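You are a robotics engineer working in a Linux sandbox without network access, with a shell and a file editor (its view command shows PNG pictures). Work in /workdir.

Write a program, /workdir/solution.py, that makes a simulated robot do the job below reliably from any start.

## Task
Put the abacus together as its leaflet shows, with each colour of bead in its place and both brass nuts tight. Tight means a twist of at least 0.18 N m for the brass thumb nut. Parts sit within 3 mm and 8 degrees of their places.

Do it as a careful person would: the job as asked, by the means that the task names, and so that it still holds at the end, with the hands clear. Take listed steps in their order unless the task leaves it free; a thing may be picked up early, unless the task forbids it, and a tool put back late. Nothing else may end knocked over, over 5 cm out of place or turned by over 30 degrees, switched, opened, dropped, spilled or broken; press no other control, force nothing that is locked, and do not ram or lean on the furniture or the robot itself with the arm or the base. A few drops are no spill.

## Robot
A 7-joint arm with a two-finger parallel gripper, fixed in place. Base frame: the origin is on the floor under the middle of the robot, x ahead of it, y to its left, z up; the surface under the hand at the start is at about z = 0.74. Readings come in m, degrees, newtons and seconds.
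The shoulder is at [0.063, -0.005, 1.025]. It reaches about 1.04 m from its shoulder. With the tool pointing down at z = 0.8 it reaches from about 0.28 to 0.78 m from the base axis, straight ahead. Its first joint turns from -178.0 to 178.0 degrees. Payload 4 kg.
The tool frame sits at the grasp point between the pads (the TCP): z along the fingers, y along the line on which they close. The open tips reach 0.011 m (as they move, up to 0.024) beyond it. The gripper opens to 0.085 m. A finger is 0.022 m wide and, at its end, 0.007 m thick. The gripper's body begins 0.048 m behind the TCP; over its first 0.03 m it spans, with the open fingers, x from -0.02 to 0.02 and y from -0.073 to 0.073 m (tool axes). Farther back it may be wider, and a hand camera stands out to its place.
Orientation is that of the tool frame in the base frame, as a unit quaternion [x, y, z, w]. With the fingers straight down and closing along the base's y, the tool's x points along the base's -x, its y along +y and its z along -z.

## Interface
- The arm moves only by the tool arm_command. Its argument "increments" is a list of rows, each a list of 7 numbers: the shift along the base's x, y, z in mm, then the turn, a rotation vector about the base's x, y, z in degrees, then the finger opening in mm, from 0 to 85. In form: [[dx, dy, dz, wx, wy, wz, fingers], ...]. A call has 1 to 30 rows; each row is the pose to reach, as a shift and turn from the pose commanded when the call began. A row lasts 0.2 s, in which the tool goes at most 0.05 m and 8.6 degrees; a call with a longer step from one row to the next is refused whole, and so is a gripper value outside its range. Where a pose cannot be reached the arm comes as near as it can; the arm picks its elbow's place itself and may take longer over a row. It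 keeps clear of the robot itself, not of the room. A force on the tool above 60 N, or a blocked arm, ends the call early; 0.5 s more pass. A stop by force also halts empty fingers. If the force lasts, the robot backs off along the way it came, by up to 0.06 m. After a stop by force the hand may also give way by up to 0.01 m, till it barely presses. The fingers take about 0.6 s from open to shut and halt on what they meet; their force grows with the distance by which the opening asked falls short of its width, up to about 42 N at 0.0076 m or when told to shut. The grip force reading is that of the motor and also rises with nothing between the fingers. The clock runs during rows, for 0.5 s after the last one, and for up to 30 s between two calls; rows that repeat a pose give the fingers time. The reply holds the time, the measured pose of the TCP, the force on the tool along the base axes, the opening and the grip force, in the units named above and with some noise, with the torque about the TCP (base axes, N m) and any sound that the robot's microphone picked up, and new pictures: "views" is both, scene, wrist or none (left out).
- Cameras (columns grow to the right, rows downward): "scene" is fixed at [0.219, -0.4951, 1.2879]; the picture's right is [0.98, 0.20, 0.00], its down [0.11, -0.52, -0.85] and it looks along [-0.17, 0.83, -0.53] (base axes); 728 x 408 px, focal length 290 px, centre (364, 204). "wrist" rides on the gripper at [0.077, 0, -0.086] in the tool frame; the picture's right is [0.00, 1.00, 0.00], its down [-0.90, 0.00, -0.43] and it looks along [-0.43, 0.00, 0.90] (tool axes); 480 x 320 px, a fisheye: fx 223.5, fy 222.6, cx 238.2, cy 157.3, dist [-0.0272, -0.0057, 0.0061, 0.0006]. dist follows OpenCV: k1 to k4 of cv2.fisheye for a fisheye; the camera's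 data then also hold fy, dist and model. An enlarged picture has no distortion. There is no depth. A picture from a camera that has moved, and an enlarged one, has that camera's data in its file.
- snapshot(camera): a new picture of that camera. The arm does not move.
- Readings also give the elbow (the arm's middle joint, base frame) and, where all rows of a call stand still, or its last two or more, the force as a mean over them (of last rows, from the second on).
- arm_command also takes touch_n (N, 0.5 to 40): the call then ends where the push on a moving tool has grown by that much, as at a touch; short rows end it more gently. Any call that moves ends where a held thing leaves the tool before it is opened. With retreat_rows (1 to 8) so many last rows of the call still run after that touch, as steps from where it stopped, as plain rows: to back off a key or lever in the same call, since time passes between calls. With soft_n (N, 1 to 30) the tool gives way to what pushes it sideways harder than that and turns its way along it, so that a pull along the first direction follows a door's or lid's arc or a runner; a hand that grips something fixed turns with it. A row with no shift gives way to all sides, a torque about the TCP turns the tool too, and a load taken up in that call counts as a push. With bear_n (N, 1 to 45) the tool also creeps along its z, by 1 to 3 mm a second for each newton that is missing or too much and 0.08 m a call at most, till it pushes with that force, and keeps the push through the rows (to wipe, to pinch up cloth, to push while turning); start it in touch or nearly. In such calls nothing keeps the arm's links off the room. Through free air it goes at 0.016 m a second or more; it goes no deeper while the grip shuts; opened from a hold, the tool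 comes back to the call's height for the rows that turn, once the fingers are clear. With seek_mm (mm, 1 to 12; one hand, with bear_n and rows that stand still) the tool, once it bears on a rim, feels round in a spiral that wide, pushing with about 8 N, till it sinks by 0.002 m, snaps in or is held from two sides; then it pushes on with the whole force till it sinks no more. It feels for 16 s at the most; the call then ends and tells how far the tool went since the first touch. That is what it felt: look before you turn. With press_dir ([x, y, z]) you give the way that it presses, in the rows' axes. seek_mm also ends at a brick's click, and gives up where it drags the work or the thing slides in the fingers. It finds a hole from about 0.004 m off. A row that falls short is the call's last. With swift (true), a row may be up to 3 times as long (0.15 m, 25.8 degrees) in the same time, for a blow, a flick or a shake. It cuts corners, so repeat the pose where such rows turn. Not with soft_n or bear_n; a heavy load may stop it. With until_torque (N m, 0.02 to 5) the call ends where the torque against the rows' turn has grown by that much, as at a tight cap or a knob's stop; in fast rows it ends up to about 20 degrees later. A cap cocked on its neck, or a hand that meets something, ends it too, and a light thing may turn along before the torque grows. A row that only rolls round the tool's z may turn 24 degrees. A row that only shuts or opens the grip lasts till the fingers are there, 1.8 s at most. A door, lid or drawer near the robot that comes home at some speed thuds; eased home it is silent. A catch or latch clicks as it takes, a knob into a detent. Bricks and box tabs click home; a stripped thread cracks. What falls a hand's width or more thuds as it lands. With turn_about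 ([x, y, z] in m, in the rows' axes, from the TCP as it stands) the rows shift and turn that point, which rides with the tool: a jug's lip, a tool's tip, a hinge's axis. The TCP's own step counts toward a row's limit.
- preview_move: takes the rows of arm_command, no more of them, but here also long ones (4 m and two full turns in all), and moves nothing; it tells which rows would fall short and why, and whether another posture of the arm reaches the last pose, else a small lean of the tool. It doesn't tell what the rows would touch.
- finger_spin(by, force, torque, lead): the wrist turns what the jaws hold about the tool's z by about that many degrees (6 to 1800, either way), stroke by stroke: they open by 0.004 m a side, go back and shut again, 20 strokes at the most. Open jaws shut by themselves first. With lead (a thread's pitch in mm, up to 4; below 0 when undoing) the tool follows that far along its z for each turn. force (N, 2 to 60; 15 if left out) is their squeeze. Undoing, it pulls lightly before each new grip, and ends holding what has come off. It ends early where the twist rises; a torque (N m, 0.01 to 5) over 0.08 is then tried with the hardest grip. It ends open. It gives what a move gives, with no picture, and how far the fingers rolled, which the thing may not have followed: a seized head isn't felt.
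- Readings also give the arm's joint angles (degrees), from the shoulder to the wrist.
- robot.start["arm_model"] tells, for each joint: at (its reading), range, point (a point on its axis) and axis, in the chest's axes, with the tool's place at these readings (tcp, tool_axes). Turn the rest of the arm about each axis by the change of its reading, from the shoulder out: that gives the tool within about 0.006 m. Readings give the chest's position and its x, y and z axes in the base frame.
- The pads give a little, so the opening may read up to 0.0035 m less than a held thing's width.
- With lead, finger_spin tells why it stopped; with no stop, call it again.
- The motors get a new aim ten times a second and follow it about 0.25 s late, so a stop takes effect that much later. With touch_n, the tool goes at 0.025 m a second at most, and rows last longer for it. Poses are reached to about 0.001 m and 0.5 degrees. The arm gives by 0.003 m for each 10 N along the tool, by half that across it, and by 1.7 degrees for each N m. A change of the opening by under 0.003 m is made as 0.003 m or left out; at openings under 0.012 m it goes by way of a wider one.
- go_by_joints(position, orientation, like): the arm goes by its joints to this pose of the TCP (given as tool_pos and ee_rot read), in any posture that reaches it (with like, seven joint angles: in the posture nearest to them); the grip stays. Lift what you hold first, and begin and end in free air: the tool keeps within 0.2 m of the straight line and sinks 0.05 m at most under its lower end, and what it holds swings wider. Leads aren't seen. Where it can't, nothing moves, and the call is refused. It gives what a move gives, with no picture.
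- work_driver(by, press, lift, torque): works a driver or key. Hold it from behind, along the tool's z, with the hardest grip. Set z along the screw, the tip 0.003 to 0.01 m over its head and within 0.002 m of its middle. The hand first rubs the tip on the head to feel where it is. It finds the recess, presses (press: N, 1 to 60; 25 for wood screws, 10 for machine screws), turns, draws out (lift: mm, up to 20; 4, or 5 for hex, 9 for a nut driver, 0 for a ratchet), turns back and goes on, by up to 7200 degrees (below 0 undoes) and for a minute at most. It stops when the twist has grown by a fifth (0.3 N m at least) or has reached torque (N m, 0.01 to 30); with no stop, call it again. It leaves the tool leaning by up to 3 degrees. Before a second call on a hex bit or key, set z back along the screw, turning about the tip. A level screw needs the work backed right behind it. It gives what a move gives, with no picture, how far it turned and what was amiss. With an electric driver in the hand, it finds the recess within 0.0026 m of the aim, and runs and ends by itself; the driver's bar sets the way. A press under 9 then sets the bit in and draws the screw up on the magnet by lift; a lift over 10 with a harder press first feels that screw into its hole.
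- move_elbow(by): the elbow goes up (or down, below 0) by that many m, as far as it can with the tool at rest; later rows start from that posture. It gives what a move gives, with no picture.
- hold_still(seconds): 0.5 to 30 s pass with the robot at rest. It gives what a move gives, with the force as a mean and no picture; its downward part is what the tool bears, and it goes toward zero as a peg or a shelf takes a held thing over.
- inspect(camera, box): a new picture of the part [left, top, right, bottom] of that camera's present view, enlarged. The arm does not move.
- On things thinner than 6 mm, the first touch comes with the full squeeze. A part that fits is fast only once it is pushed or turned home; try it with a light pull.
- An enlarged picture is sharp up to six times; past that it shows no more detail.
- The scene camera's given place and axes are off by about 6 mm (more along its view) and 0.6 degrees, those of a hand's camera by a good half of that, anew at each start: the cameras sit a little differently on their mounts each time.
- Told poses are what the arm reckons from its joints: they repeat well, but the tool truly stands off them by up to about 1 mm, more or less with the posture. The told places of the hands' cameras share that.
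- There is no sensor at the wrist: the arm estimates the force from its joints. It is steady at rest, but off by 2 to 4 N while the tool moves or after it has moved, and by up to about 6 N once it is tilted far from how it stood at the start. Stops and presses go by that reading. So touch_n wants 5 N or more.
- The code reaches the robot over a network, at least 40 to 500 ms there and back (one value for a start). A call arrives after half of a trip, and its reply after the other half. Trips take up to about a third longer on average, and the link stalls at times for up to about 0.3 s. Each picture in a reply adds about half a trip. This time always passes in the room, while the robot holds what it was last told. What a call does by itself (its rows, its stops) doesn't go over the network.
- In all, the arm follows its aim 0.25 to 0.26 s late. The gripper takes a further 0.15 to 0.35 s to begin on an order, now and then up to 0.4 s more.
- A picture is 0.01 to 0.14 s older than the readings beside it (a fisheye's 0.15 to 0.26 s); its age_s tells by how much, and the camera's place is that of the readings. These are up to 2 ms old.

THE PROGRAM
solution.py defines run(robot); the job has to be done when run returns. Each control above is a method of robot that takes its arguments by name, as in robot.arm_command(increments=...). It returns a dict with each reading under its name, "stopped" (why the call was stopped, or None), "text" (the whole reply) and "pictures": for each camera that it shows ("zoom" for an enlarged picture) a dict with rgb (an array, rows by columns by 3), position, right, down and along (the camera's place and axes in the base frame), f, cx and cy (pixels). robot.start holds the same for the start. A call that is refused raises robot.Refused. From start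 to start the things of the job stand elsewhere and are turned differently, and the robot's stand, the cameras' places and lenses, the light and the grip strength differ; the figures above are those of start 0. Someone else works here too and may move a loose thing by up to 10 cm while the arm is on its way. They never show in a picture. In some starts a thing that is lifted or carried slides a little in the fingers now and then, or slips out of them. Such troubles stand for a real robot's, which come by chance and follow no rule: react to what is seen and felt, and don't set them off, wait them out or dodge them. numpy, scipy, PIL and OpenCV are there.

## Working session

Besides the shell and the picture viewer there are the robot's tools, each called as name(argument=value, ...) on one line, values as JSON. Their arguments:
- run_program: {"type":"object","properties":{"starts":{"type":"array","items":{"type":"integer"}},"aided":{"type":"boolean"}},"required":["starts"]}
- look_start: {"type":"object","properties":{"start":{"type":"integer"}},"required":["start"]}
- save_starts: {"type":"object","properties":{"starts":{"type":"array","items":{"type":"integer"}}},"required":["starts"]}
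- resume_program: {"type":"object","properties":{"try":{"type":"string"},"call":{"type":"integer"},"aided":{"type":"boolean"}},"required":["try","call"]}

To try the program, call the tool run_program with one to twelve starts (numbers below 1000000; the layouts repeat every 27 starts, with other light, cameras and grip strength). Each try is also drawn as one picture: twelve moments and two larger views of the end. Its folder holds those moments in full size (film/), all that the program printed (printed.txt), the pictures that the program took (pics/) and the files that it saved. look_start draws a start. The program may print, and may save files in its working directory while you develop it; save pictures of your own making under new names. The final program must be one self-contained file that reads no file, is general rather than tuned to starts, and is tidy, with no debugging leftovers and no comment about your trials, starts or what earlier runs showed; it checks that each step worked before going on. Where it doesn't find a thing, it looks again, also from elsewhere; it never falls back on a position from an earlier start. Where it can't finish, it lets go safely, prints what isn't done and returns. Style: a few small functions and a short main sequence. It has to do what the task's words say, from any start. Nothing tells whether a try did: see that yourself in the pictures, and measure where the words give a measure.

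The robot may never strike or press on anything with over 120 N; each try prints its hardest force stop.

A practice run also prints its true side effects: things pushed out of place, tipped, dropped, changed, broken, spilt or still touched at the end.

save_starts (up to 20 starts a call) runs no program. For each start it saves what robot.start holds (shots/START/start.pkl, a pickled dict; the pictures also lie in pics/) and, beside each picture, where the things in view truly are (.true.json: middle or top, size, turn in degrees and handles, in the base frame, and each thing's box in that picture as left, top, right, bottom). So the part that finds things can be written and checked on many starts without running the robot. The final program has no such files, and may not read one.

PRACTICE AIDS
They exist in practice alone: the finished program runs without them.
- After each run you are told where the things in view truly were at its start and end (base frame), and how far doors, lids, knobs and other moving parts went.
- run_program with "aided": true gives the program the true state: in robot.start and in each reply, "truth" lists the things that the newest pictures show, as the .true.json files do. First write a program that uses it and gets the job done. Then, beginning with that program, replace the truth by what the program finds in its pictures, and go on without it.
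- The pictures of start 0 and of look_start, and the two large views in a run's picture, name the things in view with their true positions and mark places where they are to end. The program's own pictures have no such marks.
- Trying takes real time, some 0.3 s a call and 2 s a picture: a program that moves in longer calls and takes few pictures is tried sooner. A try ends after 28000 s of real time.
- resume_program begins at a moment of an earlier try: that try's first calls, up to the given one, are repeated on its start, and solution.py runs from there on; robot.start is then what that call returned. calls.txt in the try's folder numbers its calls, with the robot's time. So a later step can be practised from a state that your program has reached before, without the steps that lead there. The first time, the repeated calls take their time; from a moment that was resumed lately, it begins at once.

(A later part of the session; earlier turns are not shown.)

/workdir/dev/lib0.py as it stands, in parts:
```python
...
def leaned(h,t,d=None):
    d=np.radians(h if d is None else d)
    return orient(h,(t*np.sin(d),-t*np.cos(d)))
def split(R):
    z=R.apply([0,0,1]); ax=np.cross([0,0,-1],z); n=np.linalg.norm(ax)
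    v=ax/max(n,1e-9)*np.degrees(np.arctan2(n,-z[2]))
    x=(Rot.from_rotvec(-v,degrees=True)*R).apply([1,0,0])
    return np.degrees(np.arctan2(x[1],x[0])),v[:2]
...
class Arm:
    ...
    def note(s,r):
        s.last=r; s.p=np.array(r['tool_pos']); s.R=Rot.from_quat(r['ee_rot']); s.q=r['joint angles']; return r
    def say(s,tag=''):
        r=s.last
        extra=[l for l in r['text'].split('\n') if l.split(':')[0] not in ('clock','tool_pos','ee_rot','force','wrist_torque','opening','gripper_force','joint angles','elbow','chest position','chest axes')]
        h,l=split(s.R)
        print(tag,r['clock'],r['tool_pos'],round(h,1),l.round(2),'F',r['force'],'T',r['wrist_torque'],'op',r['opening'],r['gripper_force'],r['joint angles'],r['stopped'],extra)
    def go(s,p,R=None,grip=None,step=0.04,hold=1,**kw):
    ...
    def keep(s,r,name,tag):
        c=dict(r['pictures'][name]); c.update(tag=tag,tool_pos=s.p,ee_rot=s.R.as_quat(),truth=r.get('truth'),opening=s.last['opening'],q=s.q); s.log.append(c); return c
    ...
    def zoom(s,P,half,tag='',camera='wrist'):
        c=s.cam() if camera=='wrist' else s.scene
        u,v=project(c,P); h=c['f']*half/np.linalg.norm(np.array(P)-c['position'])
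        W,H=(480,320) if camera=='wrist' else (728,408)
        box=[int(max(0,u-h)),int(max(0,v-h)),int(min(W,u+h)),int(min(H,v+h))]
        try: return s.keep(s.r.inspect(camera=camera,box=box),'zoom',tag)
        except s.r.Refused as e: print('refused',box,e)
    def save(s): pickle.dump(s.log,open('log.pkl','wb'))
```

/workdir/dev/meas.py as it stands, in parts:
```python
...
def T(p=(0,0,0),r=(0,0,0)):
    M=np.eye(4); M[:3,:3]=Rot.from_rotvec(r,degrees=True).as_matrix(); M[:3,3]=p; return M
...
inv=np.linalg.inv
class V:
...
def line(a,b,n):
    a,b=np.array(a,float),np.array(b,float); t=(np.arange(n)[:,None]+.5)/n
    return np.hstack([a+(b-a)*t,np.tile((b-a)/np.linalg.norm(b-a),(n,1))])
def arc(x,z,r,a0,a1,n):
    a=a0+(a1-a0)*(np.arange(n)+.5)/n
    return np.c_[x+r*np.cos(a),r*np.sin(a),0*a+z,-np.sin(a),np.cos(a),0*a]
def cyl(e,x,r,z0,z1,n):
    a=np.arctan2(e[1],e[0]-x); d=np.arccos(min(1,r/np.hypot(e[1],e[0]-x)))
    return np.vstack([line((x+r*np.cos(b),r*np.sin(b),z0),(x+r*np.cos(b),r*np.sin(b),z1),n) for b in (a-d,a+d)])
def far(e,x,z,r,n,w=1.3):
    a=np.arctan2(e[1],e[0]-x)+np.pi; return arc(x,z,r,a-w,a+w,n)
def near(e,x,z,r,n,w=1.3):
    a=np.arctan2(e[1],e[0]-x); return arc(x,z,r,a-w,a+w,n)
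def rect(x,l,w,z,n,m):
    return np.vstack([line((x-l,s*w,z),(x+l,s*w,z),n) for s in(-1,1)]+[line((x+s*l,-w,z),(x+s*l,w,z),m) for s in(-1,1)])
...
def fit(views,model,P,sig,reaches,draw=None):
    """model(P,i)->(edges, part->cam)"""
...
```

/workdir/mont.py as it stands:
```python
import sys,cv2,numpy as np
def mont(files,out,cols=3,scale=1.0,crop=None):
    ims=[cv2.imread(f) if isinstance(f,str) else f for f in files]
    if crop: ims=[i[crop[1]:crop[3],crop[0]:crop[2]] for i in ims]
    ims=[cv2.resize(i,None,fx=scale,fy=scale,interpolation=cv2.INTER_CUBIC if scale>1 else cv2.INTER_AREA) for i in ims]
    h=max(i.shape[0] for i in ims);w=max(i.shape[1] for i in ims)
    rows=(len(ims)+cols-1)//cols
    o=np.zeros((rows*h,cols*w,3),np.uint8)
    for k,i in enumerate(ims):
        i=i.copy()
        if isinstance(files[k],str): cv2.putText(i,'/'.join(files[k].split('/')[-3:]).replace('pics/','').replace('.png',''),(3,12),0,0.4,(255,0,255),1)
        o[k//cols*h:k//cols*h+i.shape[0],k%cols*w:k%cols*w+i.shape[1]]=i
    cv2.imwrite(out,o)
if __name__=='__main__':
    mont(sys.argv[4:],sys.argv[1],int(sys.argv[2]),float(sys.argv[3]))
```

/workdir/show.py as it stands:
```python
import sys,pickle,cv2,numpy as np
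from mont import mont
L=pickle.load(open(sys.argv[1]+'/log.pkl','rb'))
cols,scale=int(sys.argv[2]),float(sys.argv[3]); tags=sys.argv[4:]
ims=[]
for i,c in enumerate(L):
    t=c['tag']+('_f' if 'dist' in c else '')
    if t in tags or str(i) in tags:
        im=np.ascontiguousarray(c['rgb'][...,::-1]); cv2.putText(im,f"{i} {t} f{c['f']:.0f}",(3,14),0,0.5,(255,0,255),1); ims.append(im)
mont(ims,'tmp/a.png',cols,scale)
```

View /workdir/tmp/a.png

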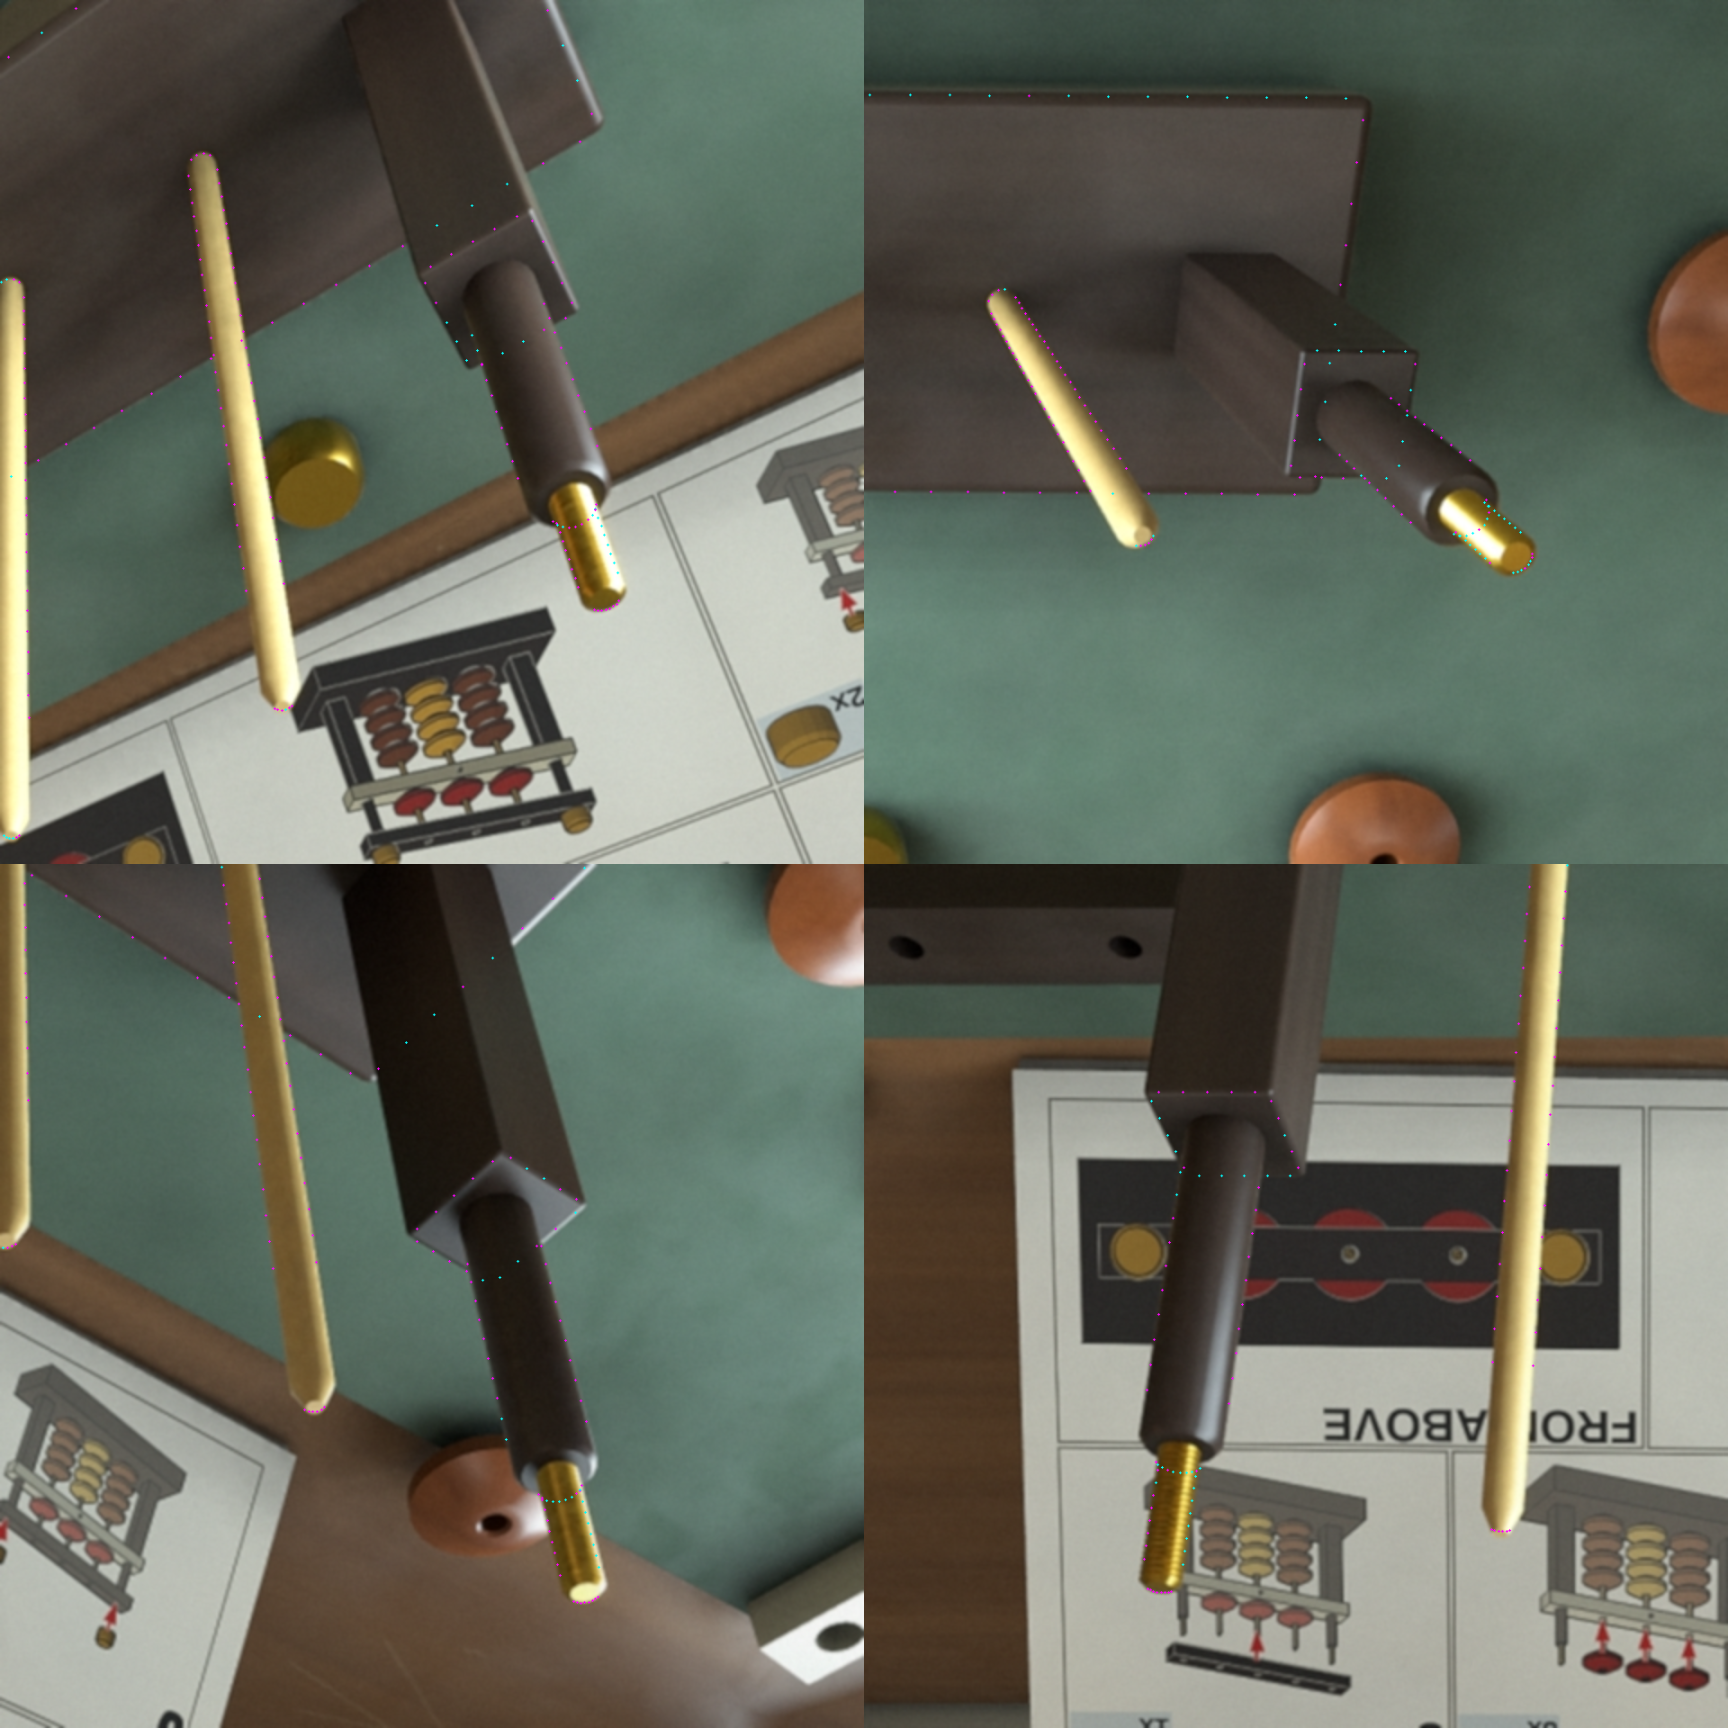

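```bash
cd /workdir/dev; cat > m2.py <<'E'
from meas import *
L=pickle.load(open('/workdir/runs/004_start0/log.pkl','rb'))
def boxsil(e,x,l,w,z0,z1,n,m):
    return np.vstack([line((x-l+2,s*w,z),(x+l-2,s*w,z),n) for s in(-1,1) for z in [z0 if s*e[1]>w else z1]]+[line((x+s*l,-w+2,z),(x+s*l,w-2,z),m) for s in(-1,1) for z in [z0 if s*(e[0]-x)>l else z1]])
def frame(P,e):
    o=[boxsil(e,0,P['bl'],P['bw'],P['b0'],P['bh'],30,10)]
    for x in (-P['pitch'],0,P['pitch']): o+=[cyl(e,x,P['rr'],30,190,25),far(e,x,P['rt'],P['rtr'],6,1.0),near(e,x,P['bh2'],P['rr'],4,1.0)]
    for x in (-P['px'],P['px']):
        o+=[rect(x,P['sq'],P['sq2'],P['sh'],5,5),cyl(e,x,P['pr'],135,180,10),cyl(e,x,P['sr'],188,207,8),far(e,x,P['st'],P['str'],8,1.0),far(e,x,P['pt'],P['pr'],10,1.5),near(e,x,P['pt2'],3,5,1.0)]
    return np.vstack(o)
P=dict(x=513.6,y=322.1,z=749,yaw=-45,bl=125,bw=42.5,b0=1,bh=25,bh2=26,pitch=50,rr=3,rt=198,rtr=1.3,px=98,sq=10,sq2=11,sh=130,pr=6,sr=3,st=209,str=2.2,pt=182,pt2=183,half=.5,c0=-1.8,c1=1,c2=0,c3=-.3,c4=.2,c5=-.2)
def cam(P,i):
    g=grp[i]
    return inv(T([P.get(f'v{g}{k}',0) for k in range(3)])@views[i].T@T([P['c0'],P['c1'],P['c2']],[P['c3'],P['c4'],P['c5']])@T(r=[P.get(f'v{g}{k}',0) for k in range(3,6)]))
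def model(P,i):
    M=cam(P,i)@T([P['x'],P['y'],P['z']],[0,0,P['yaw']])
    return frame(P,inv(M)[:3,3]),M
pr=lambda P:print({k:round(float(v),2) for k,v in P.items()})
views=[V(c) for c in L if c['tag']=='frame' and 'dist' not in c]; grp=list(range(7))
sig=dict(x=5,y=5,yaw=2,c0=4,c1=4,c2=4,c3=.5,c4=.5,c5=.5)
sig.update({k:3 for k in 'b0 bh bh2 rt st sh pt pt2'.split()})
P,ims=fit(views,model,P,sig,[10,8,5,3]); pr(P)
sig.update({k:1 for k in 'bl bw pitch rr sq sq2 pr sr'.split()}); sig.update(rtr=.3,str=.3,half=.5)
views=[V(c) for c in L if c['tag'].startswith('frame') and 'dist' not in c]; grp=[i//3 for i in range(21)]
views+=[V(L[i]) for i in (32,33,36)]; grp+=[7]*3
for g in range(8):
    for k in range(6): P[f'v{g}{k}']=0; sig[f'v{g}{k}']=.1 if k<3 else .015
P,ims=fit(views,model,P,sig,[4,3,2,1]); pr(P)
pickle.dump(P,open('/workdir/tmp/P.pkl','wb'))
C={k:P[k] for k in 'c0 c1 c2 c3 c4 c5 half'.split()}
out=[ims[i] for i in (23,19)]
def part(fun,idx,P0,sig,reaches):
    global views,grp
    views=[V(L[i]) for i in idx]; grp=[9]*9
    def model(P,i):
        M=cam(P,i)@T([P['x'],P['y'],P['z']],[0,0,P.get('yaw',0)]); return fun(P,inv(M)[:3,3]),M
    P,ims=fit(views,model,dict(P0,**C),{k:sig[k] for k in sig if k in('x','y','yaw')},reaches[:2])
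    P,ims=fit(views,model,P,sig,reaches[2:]); pr({k:P[k] for k in P0}); out.append(ims[0])
def at(i,u,v,z):
    w=V(L[i]); M=w.T@T([C['c0'],C['c1'],C['c2']],[C['c3'],C['c4'],C['c5']]); d=M[:3,:3]@[(u-w.c['cx'])/w.c['f'],(v-w.c['cy'])/w.c['f'],1]; return M[:3,3]+d*(z-M[2,3])/d[2]
p=at(38,342,269,768)
part(lambda P,e:np.vstack([far(e,0,P['h'],P['r'],30,1.5),near(e,0,-P['h'],P['r'],30,1.5),arc(0,P['hz'],P['hr'],0,6.28,20)]),(38,40,42),dict(x=p[0],y=p[1],z=759,h=2,r=21,hz=9,hr=3.4),dict(x=5,y=5,z=3,h=1,r=1,hz=2,hr=1),[8,4,2,1,1])
p=at(38,92,234,765)
part(lambda P,e:np.vstack([far(e,0,P['h1'],P['r'],30,1.5),near(e,0,P['h0'],P['r'],30,1.5),arc(0,P['hz'],P['hr'],0,6.28,40)]),(38,40,42),dict(x=p[0],y=p[1],z=749,h0=2,h1=14,r=13,hz=16,hr=11),dict(x=5,y=5,h0=3,h1=3,r=1,hz=3,hr=1),[8,4,3,2,1])
for idx,a,b,er in (((44,46,48),(100,305),(346,223),6.6),((50,52),(153,290),(410,290),3.5)):
    a=at(idx[0],*a,765);b=at(idx[0],*b,765);p=(a+b)/2
    part(lambda P,e:np.vstack([boxsil(e,0,P['l'],P['w'],P['z0'],P['h'],30,5)]+[arc(x*P['pitch'],P['h'],P['hr'],0,6.28,12) for x in(-1,0,1)]+[arc(x*P['px'],P['h'],P['er'],0,6.28,12) for x in(-1,1)]),idx,
     dict(x=p[0],y=p[1],z=749,yaw=np.degrees(np.arctan2(*(b-a)[1::-1])),l=116,w=12,z0=0,h=16,pitch=50,px=98,hr=3.5,er=er),dict(x=5,y=5,yaw=3,l=2,w=2,z0=2,h=4,pitch=2,px=2,hr=1,er=1),[8,4,3,2,2])
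mont(out,'/workdir/tmp/a.png',3,0.6)
E
time OMP_NUM_THREADS=1 python3 m2.py
```

```text
0 412 0.32 | 1 411 0.16 | 2 403 0.44 | 3 400 0.47 | 4 412 0.51 | 5 410 0.35 | 6 406 0.38 | 
{'x': 513.4, 'y': 322.21, 'z': 749.0, 'yaw': -44.8, 'bl': 125.0, 'bw': 42.5, 'b0': 5.21, 'bh': 28.27, 'bh2': 31.79, 'pitch': 50.0, 'rr': 3.0, 'rt': 201.51, 'rtr': 1.3, 'px': 98.0, 'sq': 10.0, 'sq2': 11.0, 'sh': 131.15, 'pr': 6.0, 'sr': 3.0, 'st': 210.06, 'str': 2.2, 'pt': 181.11, 'pt2': 188.37, 'half': 0.5, 'c0': -1.94, 'c1': 0.79, 'c2': -0.9, 'c3': -0.09, 'c4': 0.21, 'c5': -0.28}
0 399 0.35 | 1 118 0.44 | 2 181 0.15 | 3 391 0.15 | 4 133 0.53 | 5 265 0.23 | 6 394 0.42 | 7 171 0.4 | 8 218 0.25 | 9 372 0.31 | 10 166 0.24 | 11 165 0.3 | 12 409 0.39 | 13 205 0.27 | 14 150 0.46 | 15 405 0.3 | 16 154 0.24 | 17 144 0.22 | 18 370 0.19 | 19 116 0.3 | 20 117 0.27 | 21 32 0.26 | 22 48 0.33 | 23 91 0.28 | 
{'x': 513.63, 'y': 322.15, 'z': 749.0, 'yaw': -44.84, 'bl': 122.89, 'bw': 42.05, 'b0': 5.29, 'bh': 30.18, 'bh2': 32.31, 'pitch': 50.03, 'rr': 3.07, 'rt': 200.45, 'rtr': 2.03, 'px': 98.0, 'sq': 9.24, 'sq2': 10.9, 'sh': 131.48, 'pr': 5.92, 'sr': 2.94, 'st': 210.17, 'str': 2.18, 'pt': 184.21, 'pt2': 188.29, 'half': 0.24, 'c0': -1.88, 'c1': 0.09, 'c2': -0.77, 'c3': -0.27, 'c4': 0.22, 'c5': -0.24, 'v00': 0.01, 'v01': -0.02, 'v02': 0.06, 'v03': -0.02, 'v04': -0.01, 'v05': 0.02, 'v10': 0.07, 'v11': 0.15, 'v12': 0.14, 'v13': -0.01, 'v14': 0.01, 'v15': -0.02, 'v20': -0.13, 'v21': -0.01, 'v22': -0.09, 'v23': -0.01, 'v24': -0.01, 'v25': 0.0, 'v30': 0.01, 'v31': -0.07, 'v32': -0.08, 'v33': 0.01, 'v34': 0.02, 'v35': 0.02, 'v40': 0.08, 'v41': -0.02, 'v42': -0.1, 'v43': 0.03, 'v44': -0.02, 'v45': -0.01, 'v50': 0.1, 'v51': 0.02, 'v52': -0.06, 'v53': 0.01, 'v54': -0.0, 'v55': -0.0, 'v60': -0.09, 'v61': -0.01, 'v62': 0.13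, 'v63': -0.0, 'v64': 0.01, 'v65': 0.01, 'v70': -0.05, 'v71': -0.05, 'v72': 0.01, 'v73': -0.01, 'v74': 0.0, 'v75': -0.02}
0 80 1.65 | 1 80 1.19 | 2 80 1.74 | 
0 79 0.26 | 1 77 0.85 | 2 80 0.18 | 
{'x': 376.87, 'y': 180.72, 'z': 760.64, 'h': 2.09, 'r': 20.94, 'hz': 8.72, 'hr': 3.47}
0 100 1.47 | 1 100 1.0 | 2 100 1.31 | 
0 99 0.4 | 1 96 0.82 | 2 99 0.45 | 
{'x': 427.44, 'y': 201.97, 'z': 749.0, 'h0': 2.28, 'h1': 12.67, 'r': 12.9, 'hz': 17.14, 'hr': 10.91}
0 130 0.67 | 1 130 0.68 | 2 130 0.43 | 
0 130 0.15 | 1 130 0.31 | 2 130 0.18 | 
{'x': 258.87, 'y': 601.98, 'z': 749.0, 'yaw': 38.34, 'l': 116.14, 'w': 12.29, 'z0': 1.83, 'h': 17.17, 'pitch': 49.96, 'px': 97.97, 'hr': 3.11, 'er': 6.08}
0 130 0.58 | 1 130 0.28 | 
0 130 0.29 | 1 130 0.13 | 
{'x': 754.4, 'y': 201.9, 'z': 749.0, 'yaw': -44.85, 'l': 115.77, 'w': 11.65, 'z0': 0.49, 'h': 17.04, 'pitch': 49.98, 'px': 97.95, 'hr': 3.14, 'er': 3.03}
real	0m53.317s
user	0m53.104s
sys	0m0.239s
```

View /workdir/tmp/a.png

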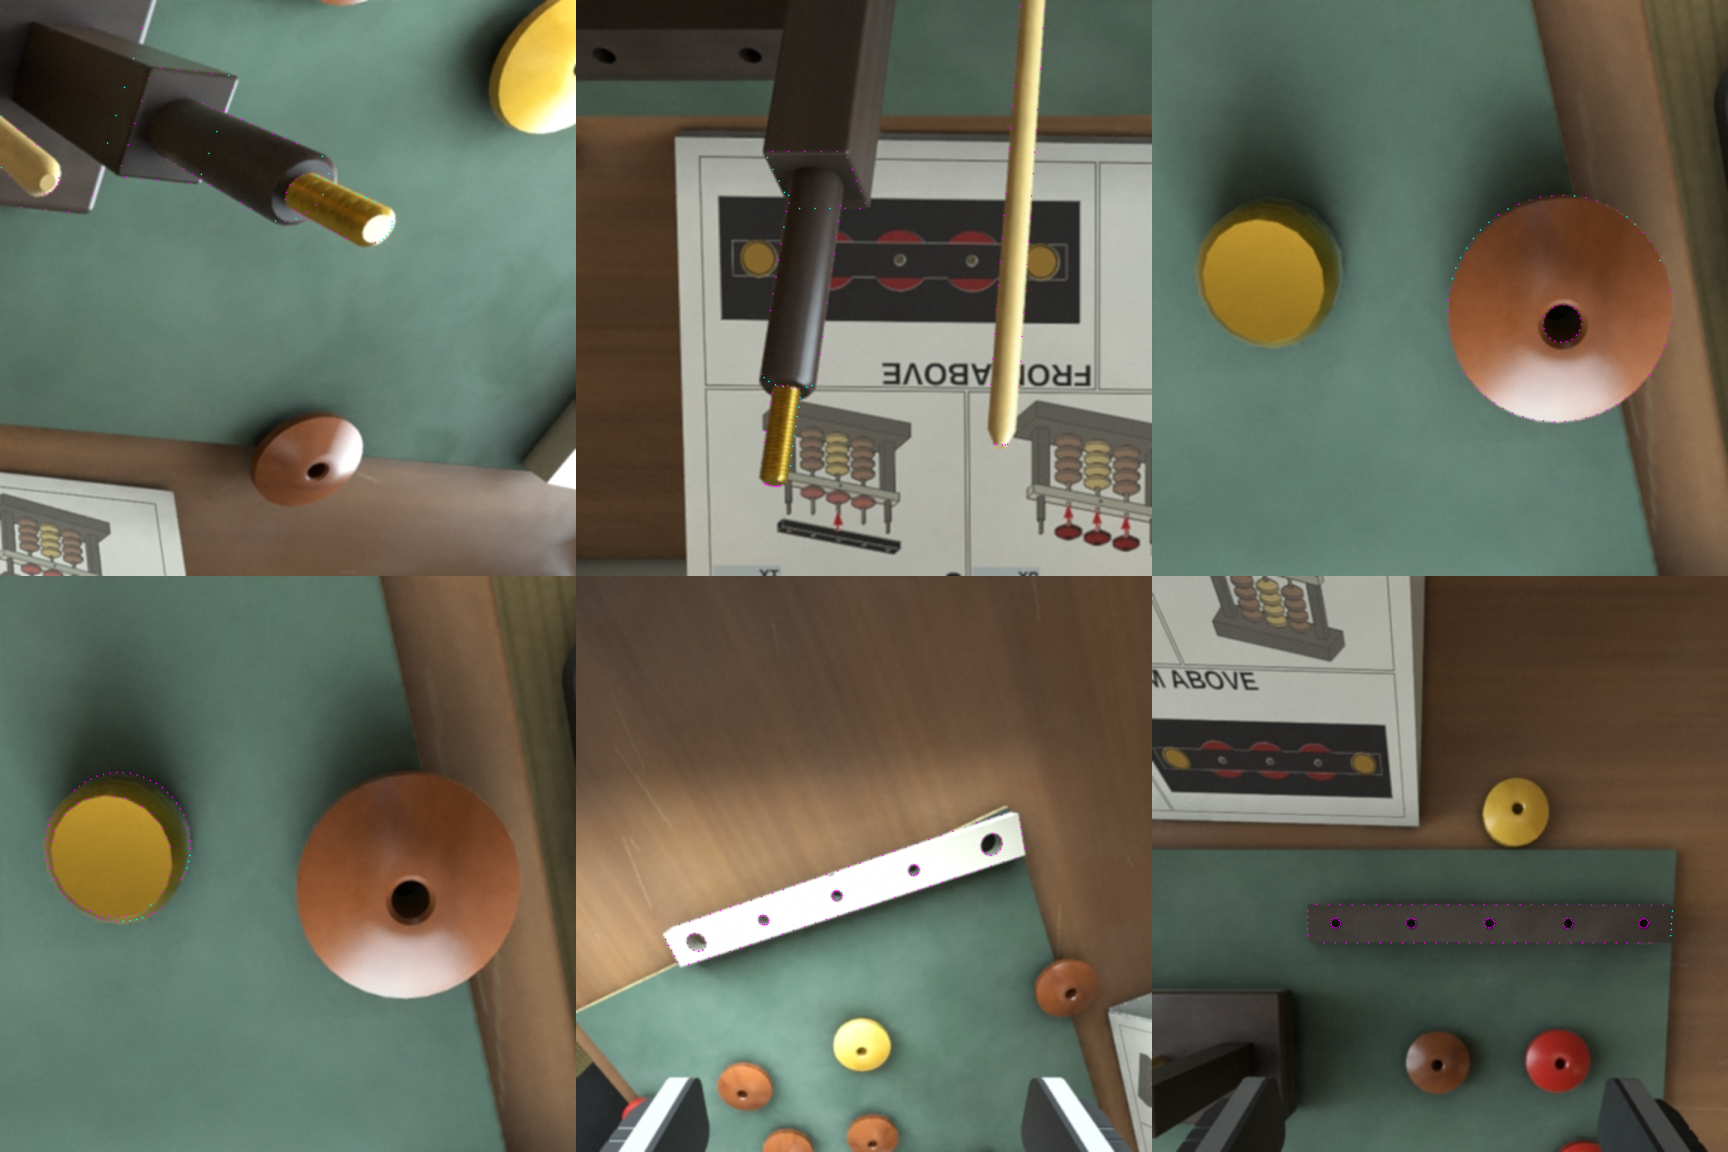

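```bash
cd /workdir; cat dev/lib0.py - > solution.py <<'E'
def run(robot):
    a=Arm(robot); a.scene=robot.start['pictures']['scene']
    F=np.array([0.5136,0.32215,0.749]); y=np.radians(-44.9); u=np.array([np.cos(y),np.sin(y),0]); n=np.array([.7071,.7071,0])
    Z=np.array([0,0,1.0])
    def view(P,dist,h,t,off=-12):
        R=leaned(h,t); ang=np.radians(25.5+off)
        d=R.apply([-np.sin(ang),0,np.cos(ang)])
        a.go(np.array(P)-d*dist-R.apply(a.eye),R,hold=2)
    def box(b,tag): a.keep(robot.inspect(camera='wrist',box=b),'zoom',tag)
    a.go([0.40,0.20,1.08],leaned(45,20))
    for h,t,d in ((45,65,.24),(10,60,.24),(80,60,.24),(45,30,.40)):
        view(F+[0,0,0.12],d,h,t); a.zoom(F+[0,0,.1],0.14,'frame')
        a.zoom(F+[0,0,.17]+u*0.075,0.05,'frameR'); a.zoom(F+[0,0,.03]+u*0.085,0.06,'frameL')
    for g in (85,56,42,26,0):
        a.go(a.p,grip=g,hold=5); box([130,90,346,300],'fingers')
    a.go([0.45,0.12,1.0],leaned(20,0)); a.go([0.45,0.12,.785])
    for g in (0,26,42,56,85):
        a.go([0.45,0.12,.780],leaned(20,0),grip=g,hold=5)
        a.go([0.45,0.12,.754],step=0.0012,touch_n=5); a.note(robot.hold_still(seconds=.5)); a.say('touch %d'%g)
        a.go([0.45,0.12,.785])
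    beads=[t for t in robot.start['truth'] if 'bead' in t['name']]
    for k,(b,x,off) in enumerate(((beads[2],.05,0),(beads[7],0,0.001),(beads[5],-.05,0.002),(beads[6],-.05,0.003),(beads[0],.05,0.004))):
        c=np.array(b['centre']); h=-30
        a.go([c[0],c[1],max(a.p[2],.85)],leaned(h,0),grip=56)
        a.go(c+Z*.05,leaned(h,0),hold=2); a.zoom(c,.035,'pre')
        a.go(c+Z*.0155,leaned(h,0),touch_n=8); a.go(a.p,grip=0,hold=3); a.go(c+Z*.25,leaned(h,0))
        P=F+u*x+n*off
        a.go(P+Z*.25+n*.04,leaned(-45,0),hold=2); a.zoom(a.p-Z*.0155,.035,'hand'); box([110,20,366,276],'both')
        a.go(P+Z*.232,leaned(-45,0),hold=2); a.go(P+Z*.230,leaned(-45,0),hold=2)
        a.go(P+Z*.195,leaned(-45,0),step=.002,touch_n=10); a.zoom(a.p-Z*.0155,.035,'hand'); a.zoom(P+Z*.2,.1,'side','scene')
        a.go(a.p,grip=56,hold=5); a.go(P+Z*.25); box([110,20,366,276],'after')
    a.zoom(F+Z*.1,.13,'side','scene')
    a.save()
E
```

```text
(no output)
```

run_program(starts=[0], aided=true)

```text
start 0: the program ran to its end; ended at 215 s after 135 calls; force stops 0; side effects: none; picture: runs/005_start0/film.png
truly, at the start (base frame, m): abacus frame middle [0.514, 0.322, 0.854], turned -45.0 degrees; brown bead middle [0.289, 0.384, 0.759], turned 99.0 degrees; yellow bead middle [0.619, -0.063, 0.759], turned -48.0 degrees; brown bead middle [0.525, 0.111, 0.759], turned 64.0 degrees; brown bead middle [0.351, 0.423, 0.759], turned -131.0 degrees; yellow bead middle [0.312, 0.502, 0.759], turned 87.0 degrees; brown bead middle [0.377, 0.18, 0.759], turned 121.0 degrees; brown bead middle [0.3, 0.252, 0.759], turned -35.0 degrees; yellow bead middle [0.507, 0.045, 0.759], turned 18.0 degrees; brown bead middle [0.667, 0.161, 0.759], turned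 153.0 degrees; brown bead middle [0.24, 0.435, 0.759], turned -21.0 degrees; yellow bead middle [0.818, 0.24, 0.75], turned 79.0 degrees; brown bead middle [0.43, 0.595, 0.759], turned -37.0 degrees; red bead middle [0.684, 0.036, 0.759], turned 119.0 degrees; red bead middle [0.174, 0.375, 0.759], turned 81.0 degrees; red bead middle [0.724, 0.105, 0.759], turned -62.0 degrees
truly, at the end (base frame, m): abacus frame middle [0.514, 0.322, 0.854], turned -45.0 degrees; brown bead middle [0.594, 0.412, 0.762], turned -54.0 degrees; yellow bead middle [0.619, -0.063, 0.759], turned -48.0 degrees; brown bead middle [0.549, 0.286, 0.79], turned 61.0 degrees; brown bead middle [0.351, 0.423, 0.759], turned -131.0 degrees; yellow bead middle [0.312, 0.502, 0.759], turned 87.0 degrees; brown bead middle [0.479, 0.357, 0.79], turned 94.0 degrees; brown bead middle [0.479, 0.357, 0.81], turned -50.0 degrees; yellow bead middle [0.514, 0.322, 0.79], turned 8.0 degrees; brown bead middle [0.667, 0.161, 0.759], turned 153.0 degrees; brown bead middle [0.24, 0.435, 0.759], turned -21.0 degrees; yellow bead middle [0.818, 0.24, 0.75], turned 79.0 degrees; brown bead middle [0.43, 0.595, 0.759], turned -37.0 degrees; red bead middle [0.684, 0.036, 0.759], turned 119.0 degrees; red bead middle [0.174, 0.375, 0.759], turned 81.0 degrees; red bead middle [0.724, 0.105, 0.759], turned -62.0 degrees
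 38.8] None ["joints allow a turn about the tool's z of: [260.0, -140.0]"]
go err [ 0.  -0.2  0. ] 198.6 [0.2889, 0.384, 0.775] -30.0 [-0.22  0.06] F [-0.3, -0.1, 0.8] T [0.18, 0.07, -0.13] op 0.0415 42.2 [23.8, 58.6, -60.4, 104.3, -118.6, -57.6, 38.9] None ['mean force: [-0.3, -0.25, 1.2]', "joints allow a turn about the tool's z of: [260.0, -140.0]"]
go err [-0.1 -0.1 -0.1] 200.8 [0.2889, 0.3839, 1.0089] -30.0 [ 0.11 -0.03] F [-0.9, -0.4, -1.4] T [0.2, -0.16, -0.08] op 0.0415 41.9 [17.4, 41.4, -77.6, 86.5, -139.5, -84.4, 54.3] None ["joints allow a turn about the tool's z of: [260.0, -140.0]"]
go err [ 0.4 -0.6 -0.5] 203.6 [0.5805, 0.3174, 0.9985] -44.8 [ 0.21 -0.09] F [-0.7, 0.6, 0.6] T [-0.18, -0.42, -0.24] op 0.0415 41.8 [11.6, 56.6, -66.8, 47.3, -129.3, -97.4, 80.6] None ['mean force: [-0.16, 0.35, 0.64]', "joints allow a turn about the tool's z of: [270.0, -100.0]"]
go err [-0.2  0.4  0. ] 206.2 [0.5516, 0.2901, 0.981] -45.2 [-0.06  0.15] F [-0.8, 0.4, 0.6] T [-0.02, -0.08, 0.18] op 0.0415 41.7 [4.7, 54.0, -68.8, 61.1, -131.2, -91.7, 75.4] None ['mean force: [-0.71, 0.4, 0.03]', "joints allow a turn about the tool's z of: [270.0, -110.0]"]
go err [-0.2  0.6 -0.1] 207.6 [0.5516, 0.2903, 0.9789] -45.2 [-0.06  0.15] F [-0.7, 0.1, 1.5] T [0.1, 0.05, 0.09] op 0.0415 41.4 [4.6, 54.1, -68.7, 61.4, -131.1, -91.4, 75.3] None ['mean force: [-0.61, 0.19, 1.33]', "joints allow a turn about the tool's z of: [270.0, -110.0]"]
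go err [-0.2  0.1 31.3] 209.7 [0.5516, 0.2898, 0.9753] -45.2 [0. 0.] F [-0.7, -0.1, 1.9] T [0.18, -0.21, 0.01] op 0.0415 41.8 [4.4, 54.1, -68.7, 62.2, -131.0, -90.7, 74.9] stopped in row 7: the force on the tool changed by as much as was asked; the commanded pose now lies on the row's line, as far along as the tool got ["joints allow a turn about the tool's z of: [270.0, -110.0]", "stopped in row 7: the force on the tool changed by as much as was asked; the commanded pose now lies on the row's line, as far along as the tool got"]
go err [0.  0.2 0.1] 213.0 [0.5516, 0.29, 0.9754] -45.2 [0. 0.] F [-0.7, 0.2, 1.2] T [0.19, -0.21, 0.01] op 0.0564 0.0 [4.4, 54.1, -68.7, 62.2, -131.0, -90.7, 74.9] None ['mean force: [-0.72, 0.36, 1.3]', "joints allow a turn about the tool's z of: [270.0, -110.0]", 'heard: thud']
go err [-0.3 -0.3  0.7] 214.2 [0.5515, 0.2894, 0.9997] -45.2 [0. 0.] F [-0.7, 0.3, -1.0] T [-0.01, -0.12, 0.0] op 0.0564 0.1 [5.1, 52.8, -69.1, 59.1, -131.7, -93.8, 76.3] None ["joints allow a turn about the tool's z of: [270.0, -100.0]"]
```

```bash
cd /workdir; sed -e 's/"joints allow[^]]*\]",\?//' -e 's/the force on the tool changed[^"[]*//g' -e 's/ T \[[^]]*\]//' runs/005_start0/printed.txt > tmp/p.txt; grep -n -E "touch|stopped|heard|reach" tmp/p.txt | cut -c1-260; echo; awk 'NR%6==0' tmp/p.txt | cut -c1-170;  python3 show.py runs/005_start0 6 0.65 frame frameL frameR fingers; cp tmp/a.png tmp/b.png; python3 show.py runs/005_start0 5 0.65 pre hand both after
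```

```text
2:go err [-4.7 -7.7 59.7] 8.7 [0.408, 0.2146, 0.9727] 45.1 [ 34.43 -34.58] F [0.2, 0.4, 1.1] op 0.0852 0.0 [11.2, 3.6, -4.0, 144.9, -119.7, 25.3, 143.3] None ['out of reach, approached as far as the arm can: row 5 (row 5: joint 4 at its end (1 is at the should
3:go err [ 27.8 -73.5  43.5] 13.7 [0.4058, 0.2254, 0.9688] 40.8 [ 31.3  -37.09] F [-0.2, -1.4, 0.6] op 0.0852 0.1 [-23.3, 7.4, -50.8, 144.8, -160.8, 17.6, 175.2] None ['out of reach, approached as far as the arm can: row 2 (row 2: joint 4, 7 at its end (1 is a
4:go err [-17.7   8.2   9.4] 18.4 [0.4713, 0.195, 0.9347] 71.3 [ 52.97 -16.56] F [0.6, 0.9, 1.6] op 0.0852 0.0 [-47.9, 99.1, -115.9, 124.3, -94.1, -61.0, 175.3] None ['out of reach, approached as far as the arm can: row 7 (row 7: joint 7 at its end (1 is at th
14:go err [ 0.2 -0.3 19.3] 46.2 [0.4502, 0.1197, 0.7733] 19.8 [-0.13  0.09] F [-0.6, -0.3, 0.7] op 0.0 31.3 [-25.5, 70.4, -78.4, 112.1, -104.6, -72.6, 117.4] stopped in row 9: [ "stopped in row 9: "]
15:touch 0 47.4 [0.4504, 0.1198, 0.7733] 19.8 [-0.13  0.09] F [-0.6, -0.4, 0.8] op 0.0 31.8 [-25.5, 70.4, -78.4, 112.1, -104.5, -72.6, 117.4] None ['mean force: [-0.65, -0.32, 0.86]']
18:go err [-0.2  0.2 19.2] 53.2 [0.4498, 0.1202, 0.7732] 20.1 [-0.02  0.11] F [-0.4, -0.5, 2.7] op 0.026 0.0 [-25.4, 70.1, -78.1, 112.2, -104.7, -72.1, 117.9] stopped in row 9: [ "stopped in row 9: "]
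19:touch 26 54.5 [0.4501, 0.1203, 0.7732] 20.1 [-0.11 -0.02] F [0.0, -0.5, 2.1] op 0.026 0.0 [-25.3, 70.1, -78.1, 112.1, -104.7, -72.1, 117.9] None ['mean force: [-0.01, -0.39, 2.18]']
22:go err [ 0.  -0.2 17.5] 60.4 [0.45, 0.1198, 0.7715] 20.3 [0. 0.] F [-0.3, -0.7, 1.3] op 0.042 0.2 [-25.3, 69.9, -77.5, 112.2, -104.7, -71.5, 118.0] stopped in row 10: [ "stopped in row 10: "]
23:touch 42 61.7 [0.4503, 0.1197, 0.7715] 20.1 [-0.11 -0.02] F [0.2, -0.7, 1.2] op 0.042 0.1 [-25.3, 69.9, -77.5, 112.2, -104.7, -71.6, 118.0] None ['mean force: [0.04, -0.57, 1.18]']
26:go err [-0.7 -0.1 15.2] 67.9 [0.4493, 0.1199, 0.7692] 19.7 [0.45 0.08] F [-0.9, 0.6, 1.6] op 0.0559 0.0 [-25.5, 69.9, -77.0, 112.4, -104.7, -70.6, 117.7] stopped in row 11: [ "stopped in row 11: "]
27:touch 56 69.2 [0.4494, 0.1199, 0.7693] 19.7 [0.32 0.17] F [-1.1, 0.5, 1.7] op 0.0559 0.0 [-25.6, 69.9, -77.0, 112.4, -104.7, -70.6, 117.7] None ['mean force: [-1.16, 0.62, 1.85]']
30:go err [-0.1  0.2  6.2] 77.0 [0.4499, 0.1202, 0.7602] 20.1 [0. 0.] F [-0.2, -1.5, 1.8] op 0.0848 0.0 [-24.8, 70.1, -75.4, 112.5, -103.8, -69.6, 117.5] stopped in row 19: [ "stopped in row 19: "]
31:touch 85 78.3 [0.4499, 0.1202, 0.7602] 20.3 [0. 0.] F [0.0, -1.4, 1.8] op 0.0848 0.5 [-24.7, 70.1, -75.4, 112.5, -103.8, -69.6, 117.6] None ['mean force: [-0.16, -1.33, 1.82]']
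85:go err [-0.2  0.1 31.3] 209.7 [0.5516, 0.2898, 0.9753] -45.2 [0. 0.] F [-0.7, -0.1, 1.9] op 0.0415 41.8 [4.4, 54.1, -68.7, 62.2, -131.0, -90.7, 74.9] stopped in row 7: [ "stopped in row 7: "]
86:go err [0.  0.2 0.1] 213.0 [0.5516, 0.29, 0.9754] -45.2 [0. 0.] F [-0.7, 0.2, 1.2] op 0.0564 0.0 [4.4, 54.1, -68.7, 62.2, -131.0, -90.7, 74.9] None ['mean force: [-0.72, 0.36, 1.3]',  'heard: thud']

go err [ 0.2 -0.2 -0.3] 25.4 [0.4159, 0.2269, 1.1399] 44.9 [ 21.11 -21.36] F [1.4, -1.3, -2.1] op 0.0852 0.0 [-35.3, 45.8, -123.7, 100.8, -122.1, -82.3, 139.3] None ['mea
go err [ 0.3  0.3 -0.3] 41.5 [0.4503, 0.1203, 0.7847] 20.2 [0.34 0.06] F [-0.3, 0.1, 1.7] op 0.0 31.9 [-26.0, 69.8, -80.0, 111.7, -105.9, -73.6, 118.6] None []
go err [-0.2  0.2 19.2] 53.2 [0.4498, 0.1202, 0.7732] 20.1 [-0.02  0.11] F [-0.4, -0.5, 2.7] op 0.026 0.0 [-25.4, 70.1, -78.1, 112.2, -104.7, -72.1, 117.9] stopped in row
go err [ 0.2 -0.1  0. ] 62.9 [0.4502, 0.1199, 0.785] 20.1 [-0.11 -0.02] F [0.0, 0.3, -1.5] op 0.042 0.0 [-25.6, 68.5, -78.7, 111.8, -106.6, -72.3, 118.8] None []
go err [-0.1  0.2  6.2] 77.0 [0.4499, 0.1202, 0.7602] 20.1 [0. 0.] F [-0.2, -1.5, 1.8] op 0.0848 0.0 [-24.8, 70.1, -75.4, 112.5, -103.8, -69.6, 117.5] stopped in row 19: 
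go err [ 0.4 -0.1  0.8] 88.5 [0.5255, 0.1106, 0.7746] -29.5 [0.36 0.02] F [-0.4, 0.4, 0.1] op 0.0415 41.9 [-23.1, 66.1, -68.5, 98.1, -112.9, -66.8, 84.7] None ['mean forc
go err [0. 0. 0.] 105.0 [0.5489, 0.2872, 0.9442] -44.8 [-0.15 -0.06] F [-1.5, 0.3, 0.5] op 0.0564 0.0 [2.7, 56.6, -70.4, 66.8, -127.9, -87.8, 72.3] None ['mean force: [-1
go err [ 0.2 -0.2 -0.1] 118.5 [0.5072, 0.0448, 1.0089] -30.1 [0.17 0.19] F [-0.3, 0.6, -1.1] op 0.0415 41.6 [-36.5, 48.3, -87.2, 85.7, -132.0, -90.8, 101.3] None []
go err [-0.5  0.8 -0.3] 134.5 [0.5138, 0.3237, 0.9987] -45.1 [0.09 0.21] F [-0.2, -0.4, -1.3] op 0.0564 0.1 [8.0, 52.5, -71.4, 62.6, -131.4, -93.2, 69.4] None []
go err [ 0.1 -0.2 -0.6] 148.7 [0.508, 0.3869, 0.9984] -44.9 [-0.36  0.03] F [-0.8, -1.3, -0.1] op 0.0415 41.3 [18.9, 54.8, -67.0, 52.4, -130.7, -96.0, 69.0] None ['mean f
go err [-0.1 -0.7 -0.3] 164.3 [0.2999, 0.2513, 0.9984] -30.2 [ 0.08 -0.14] F [0.9, 0.0, -0.4] op 0.0559 0.0 [-10.8, 36.0, -90.4, 105.0, -142.9, -78.1, 61.4] None []
go err [ 0.6 -0.1  0.3] 178.6 [0.4809, 0.3595, 0.9813] -45.0 [0.04 0.11] F [0.1, 0.5, 1.1] op 0.0415 41.5 [12.4, 51.7, -68.4, 66.1, -133.2, -89.2, 64.3] None ['mean force
go err [ 0.4  0.1 -0.8] 193.9 [0.2894, 0.3841, 0.8082] -30.0 [0.28 0.16] F [0.0, -0.5, 1.6] op 0.0564 0.1 [22.1, 55.8, -63.8, 103.4, -122.1, -60.7, 41.3] None ['mean forc
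go err [-0.2  0.6 -0.1] 207.6 [0.5516, 0.2903, 0.9789] -45.2 [-0.06  0.15] F [-0.7, 0.1, 1.5] op 0.0415 41.4 [4.6, 54.1, -68.7, 61.4, -131.1, -91.4, 75.3] None ['mean for
```

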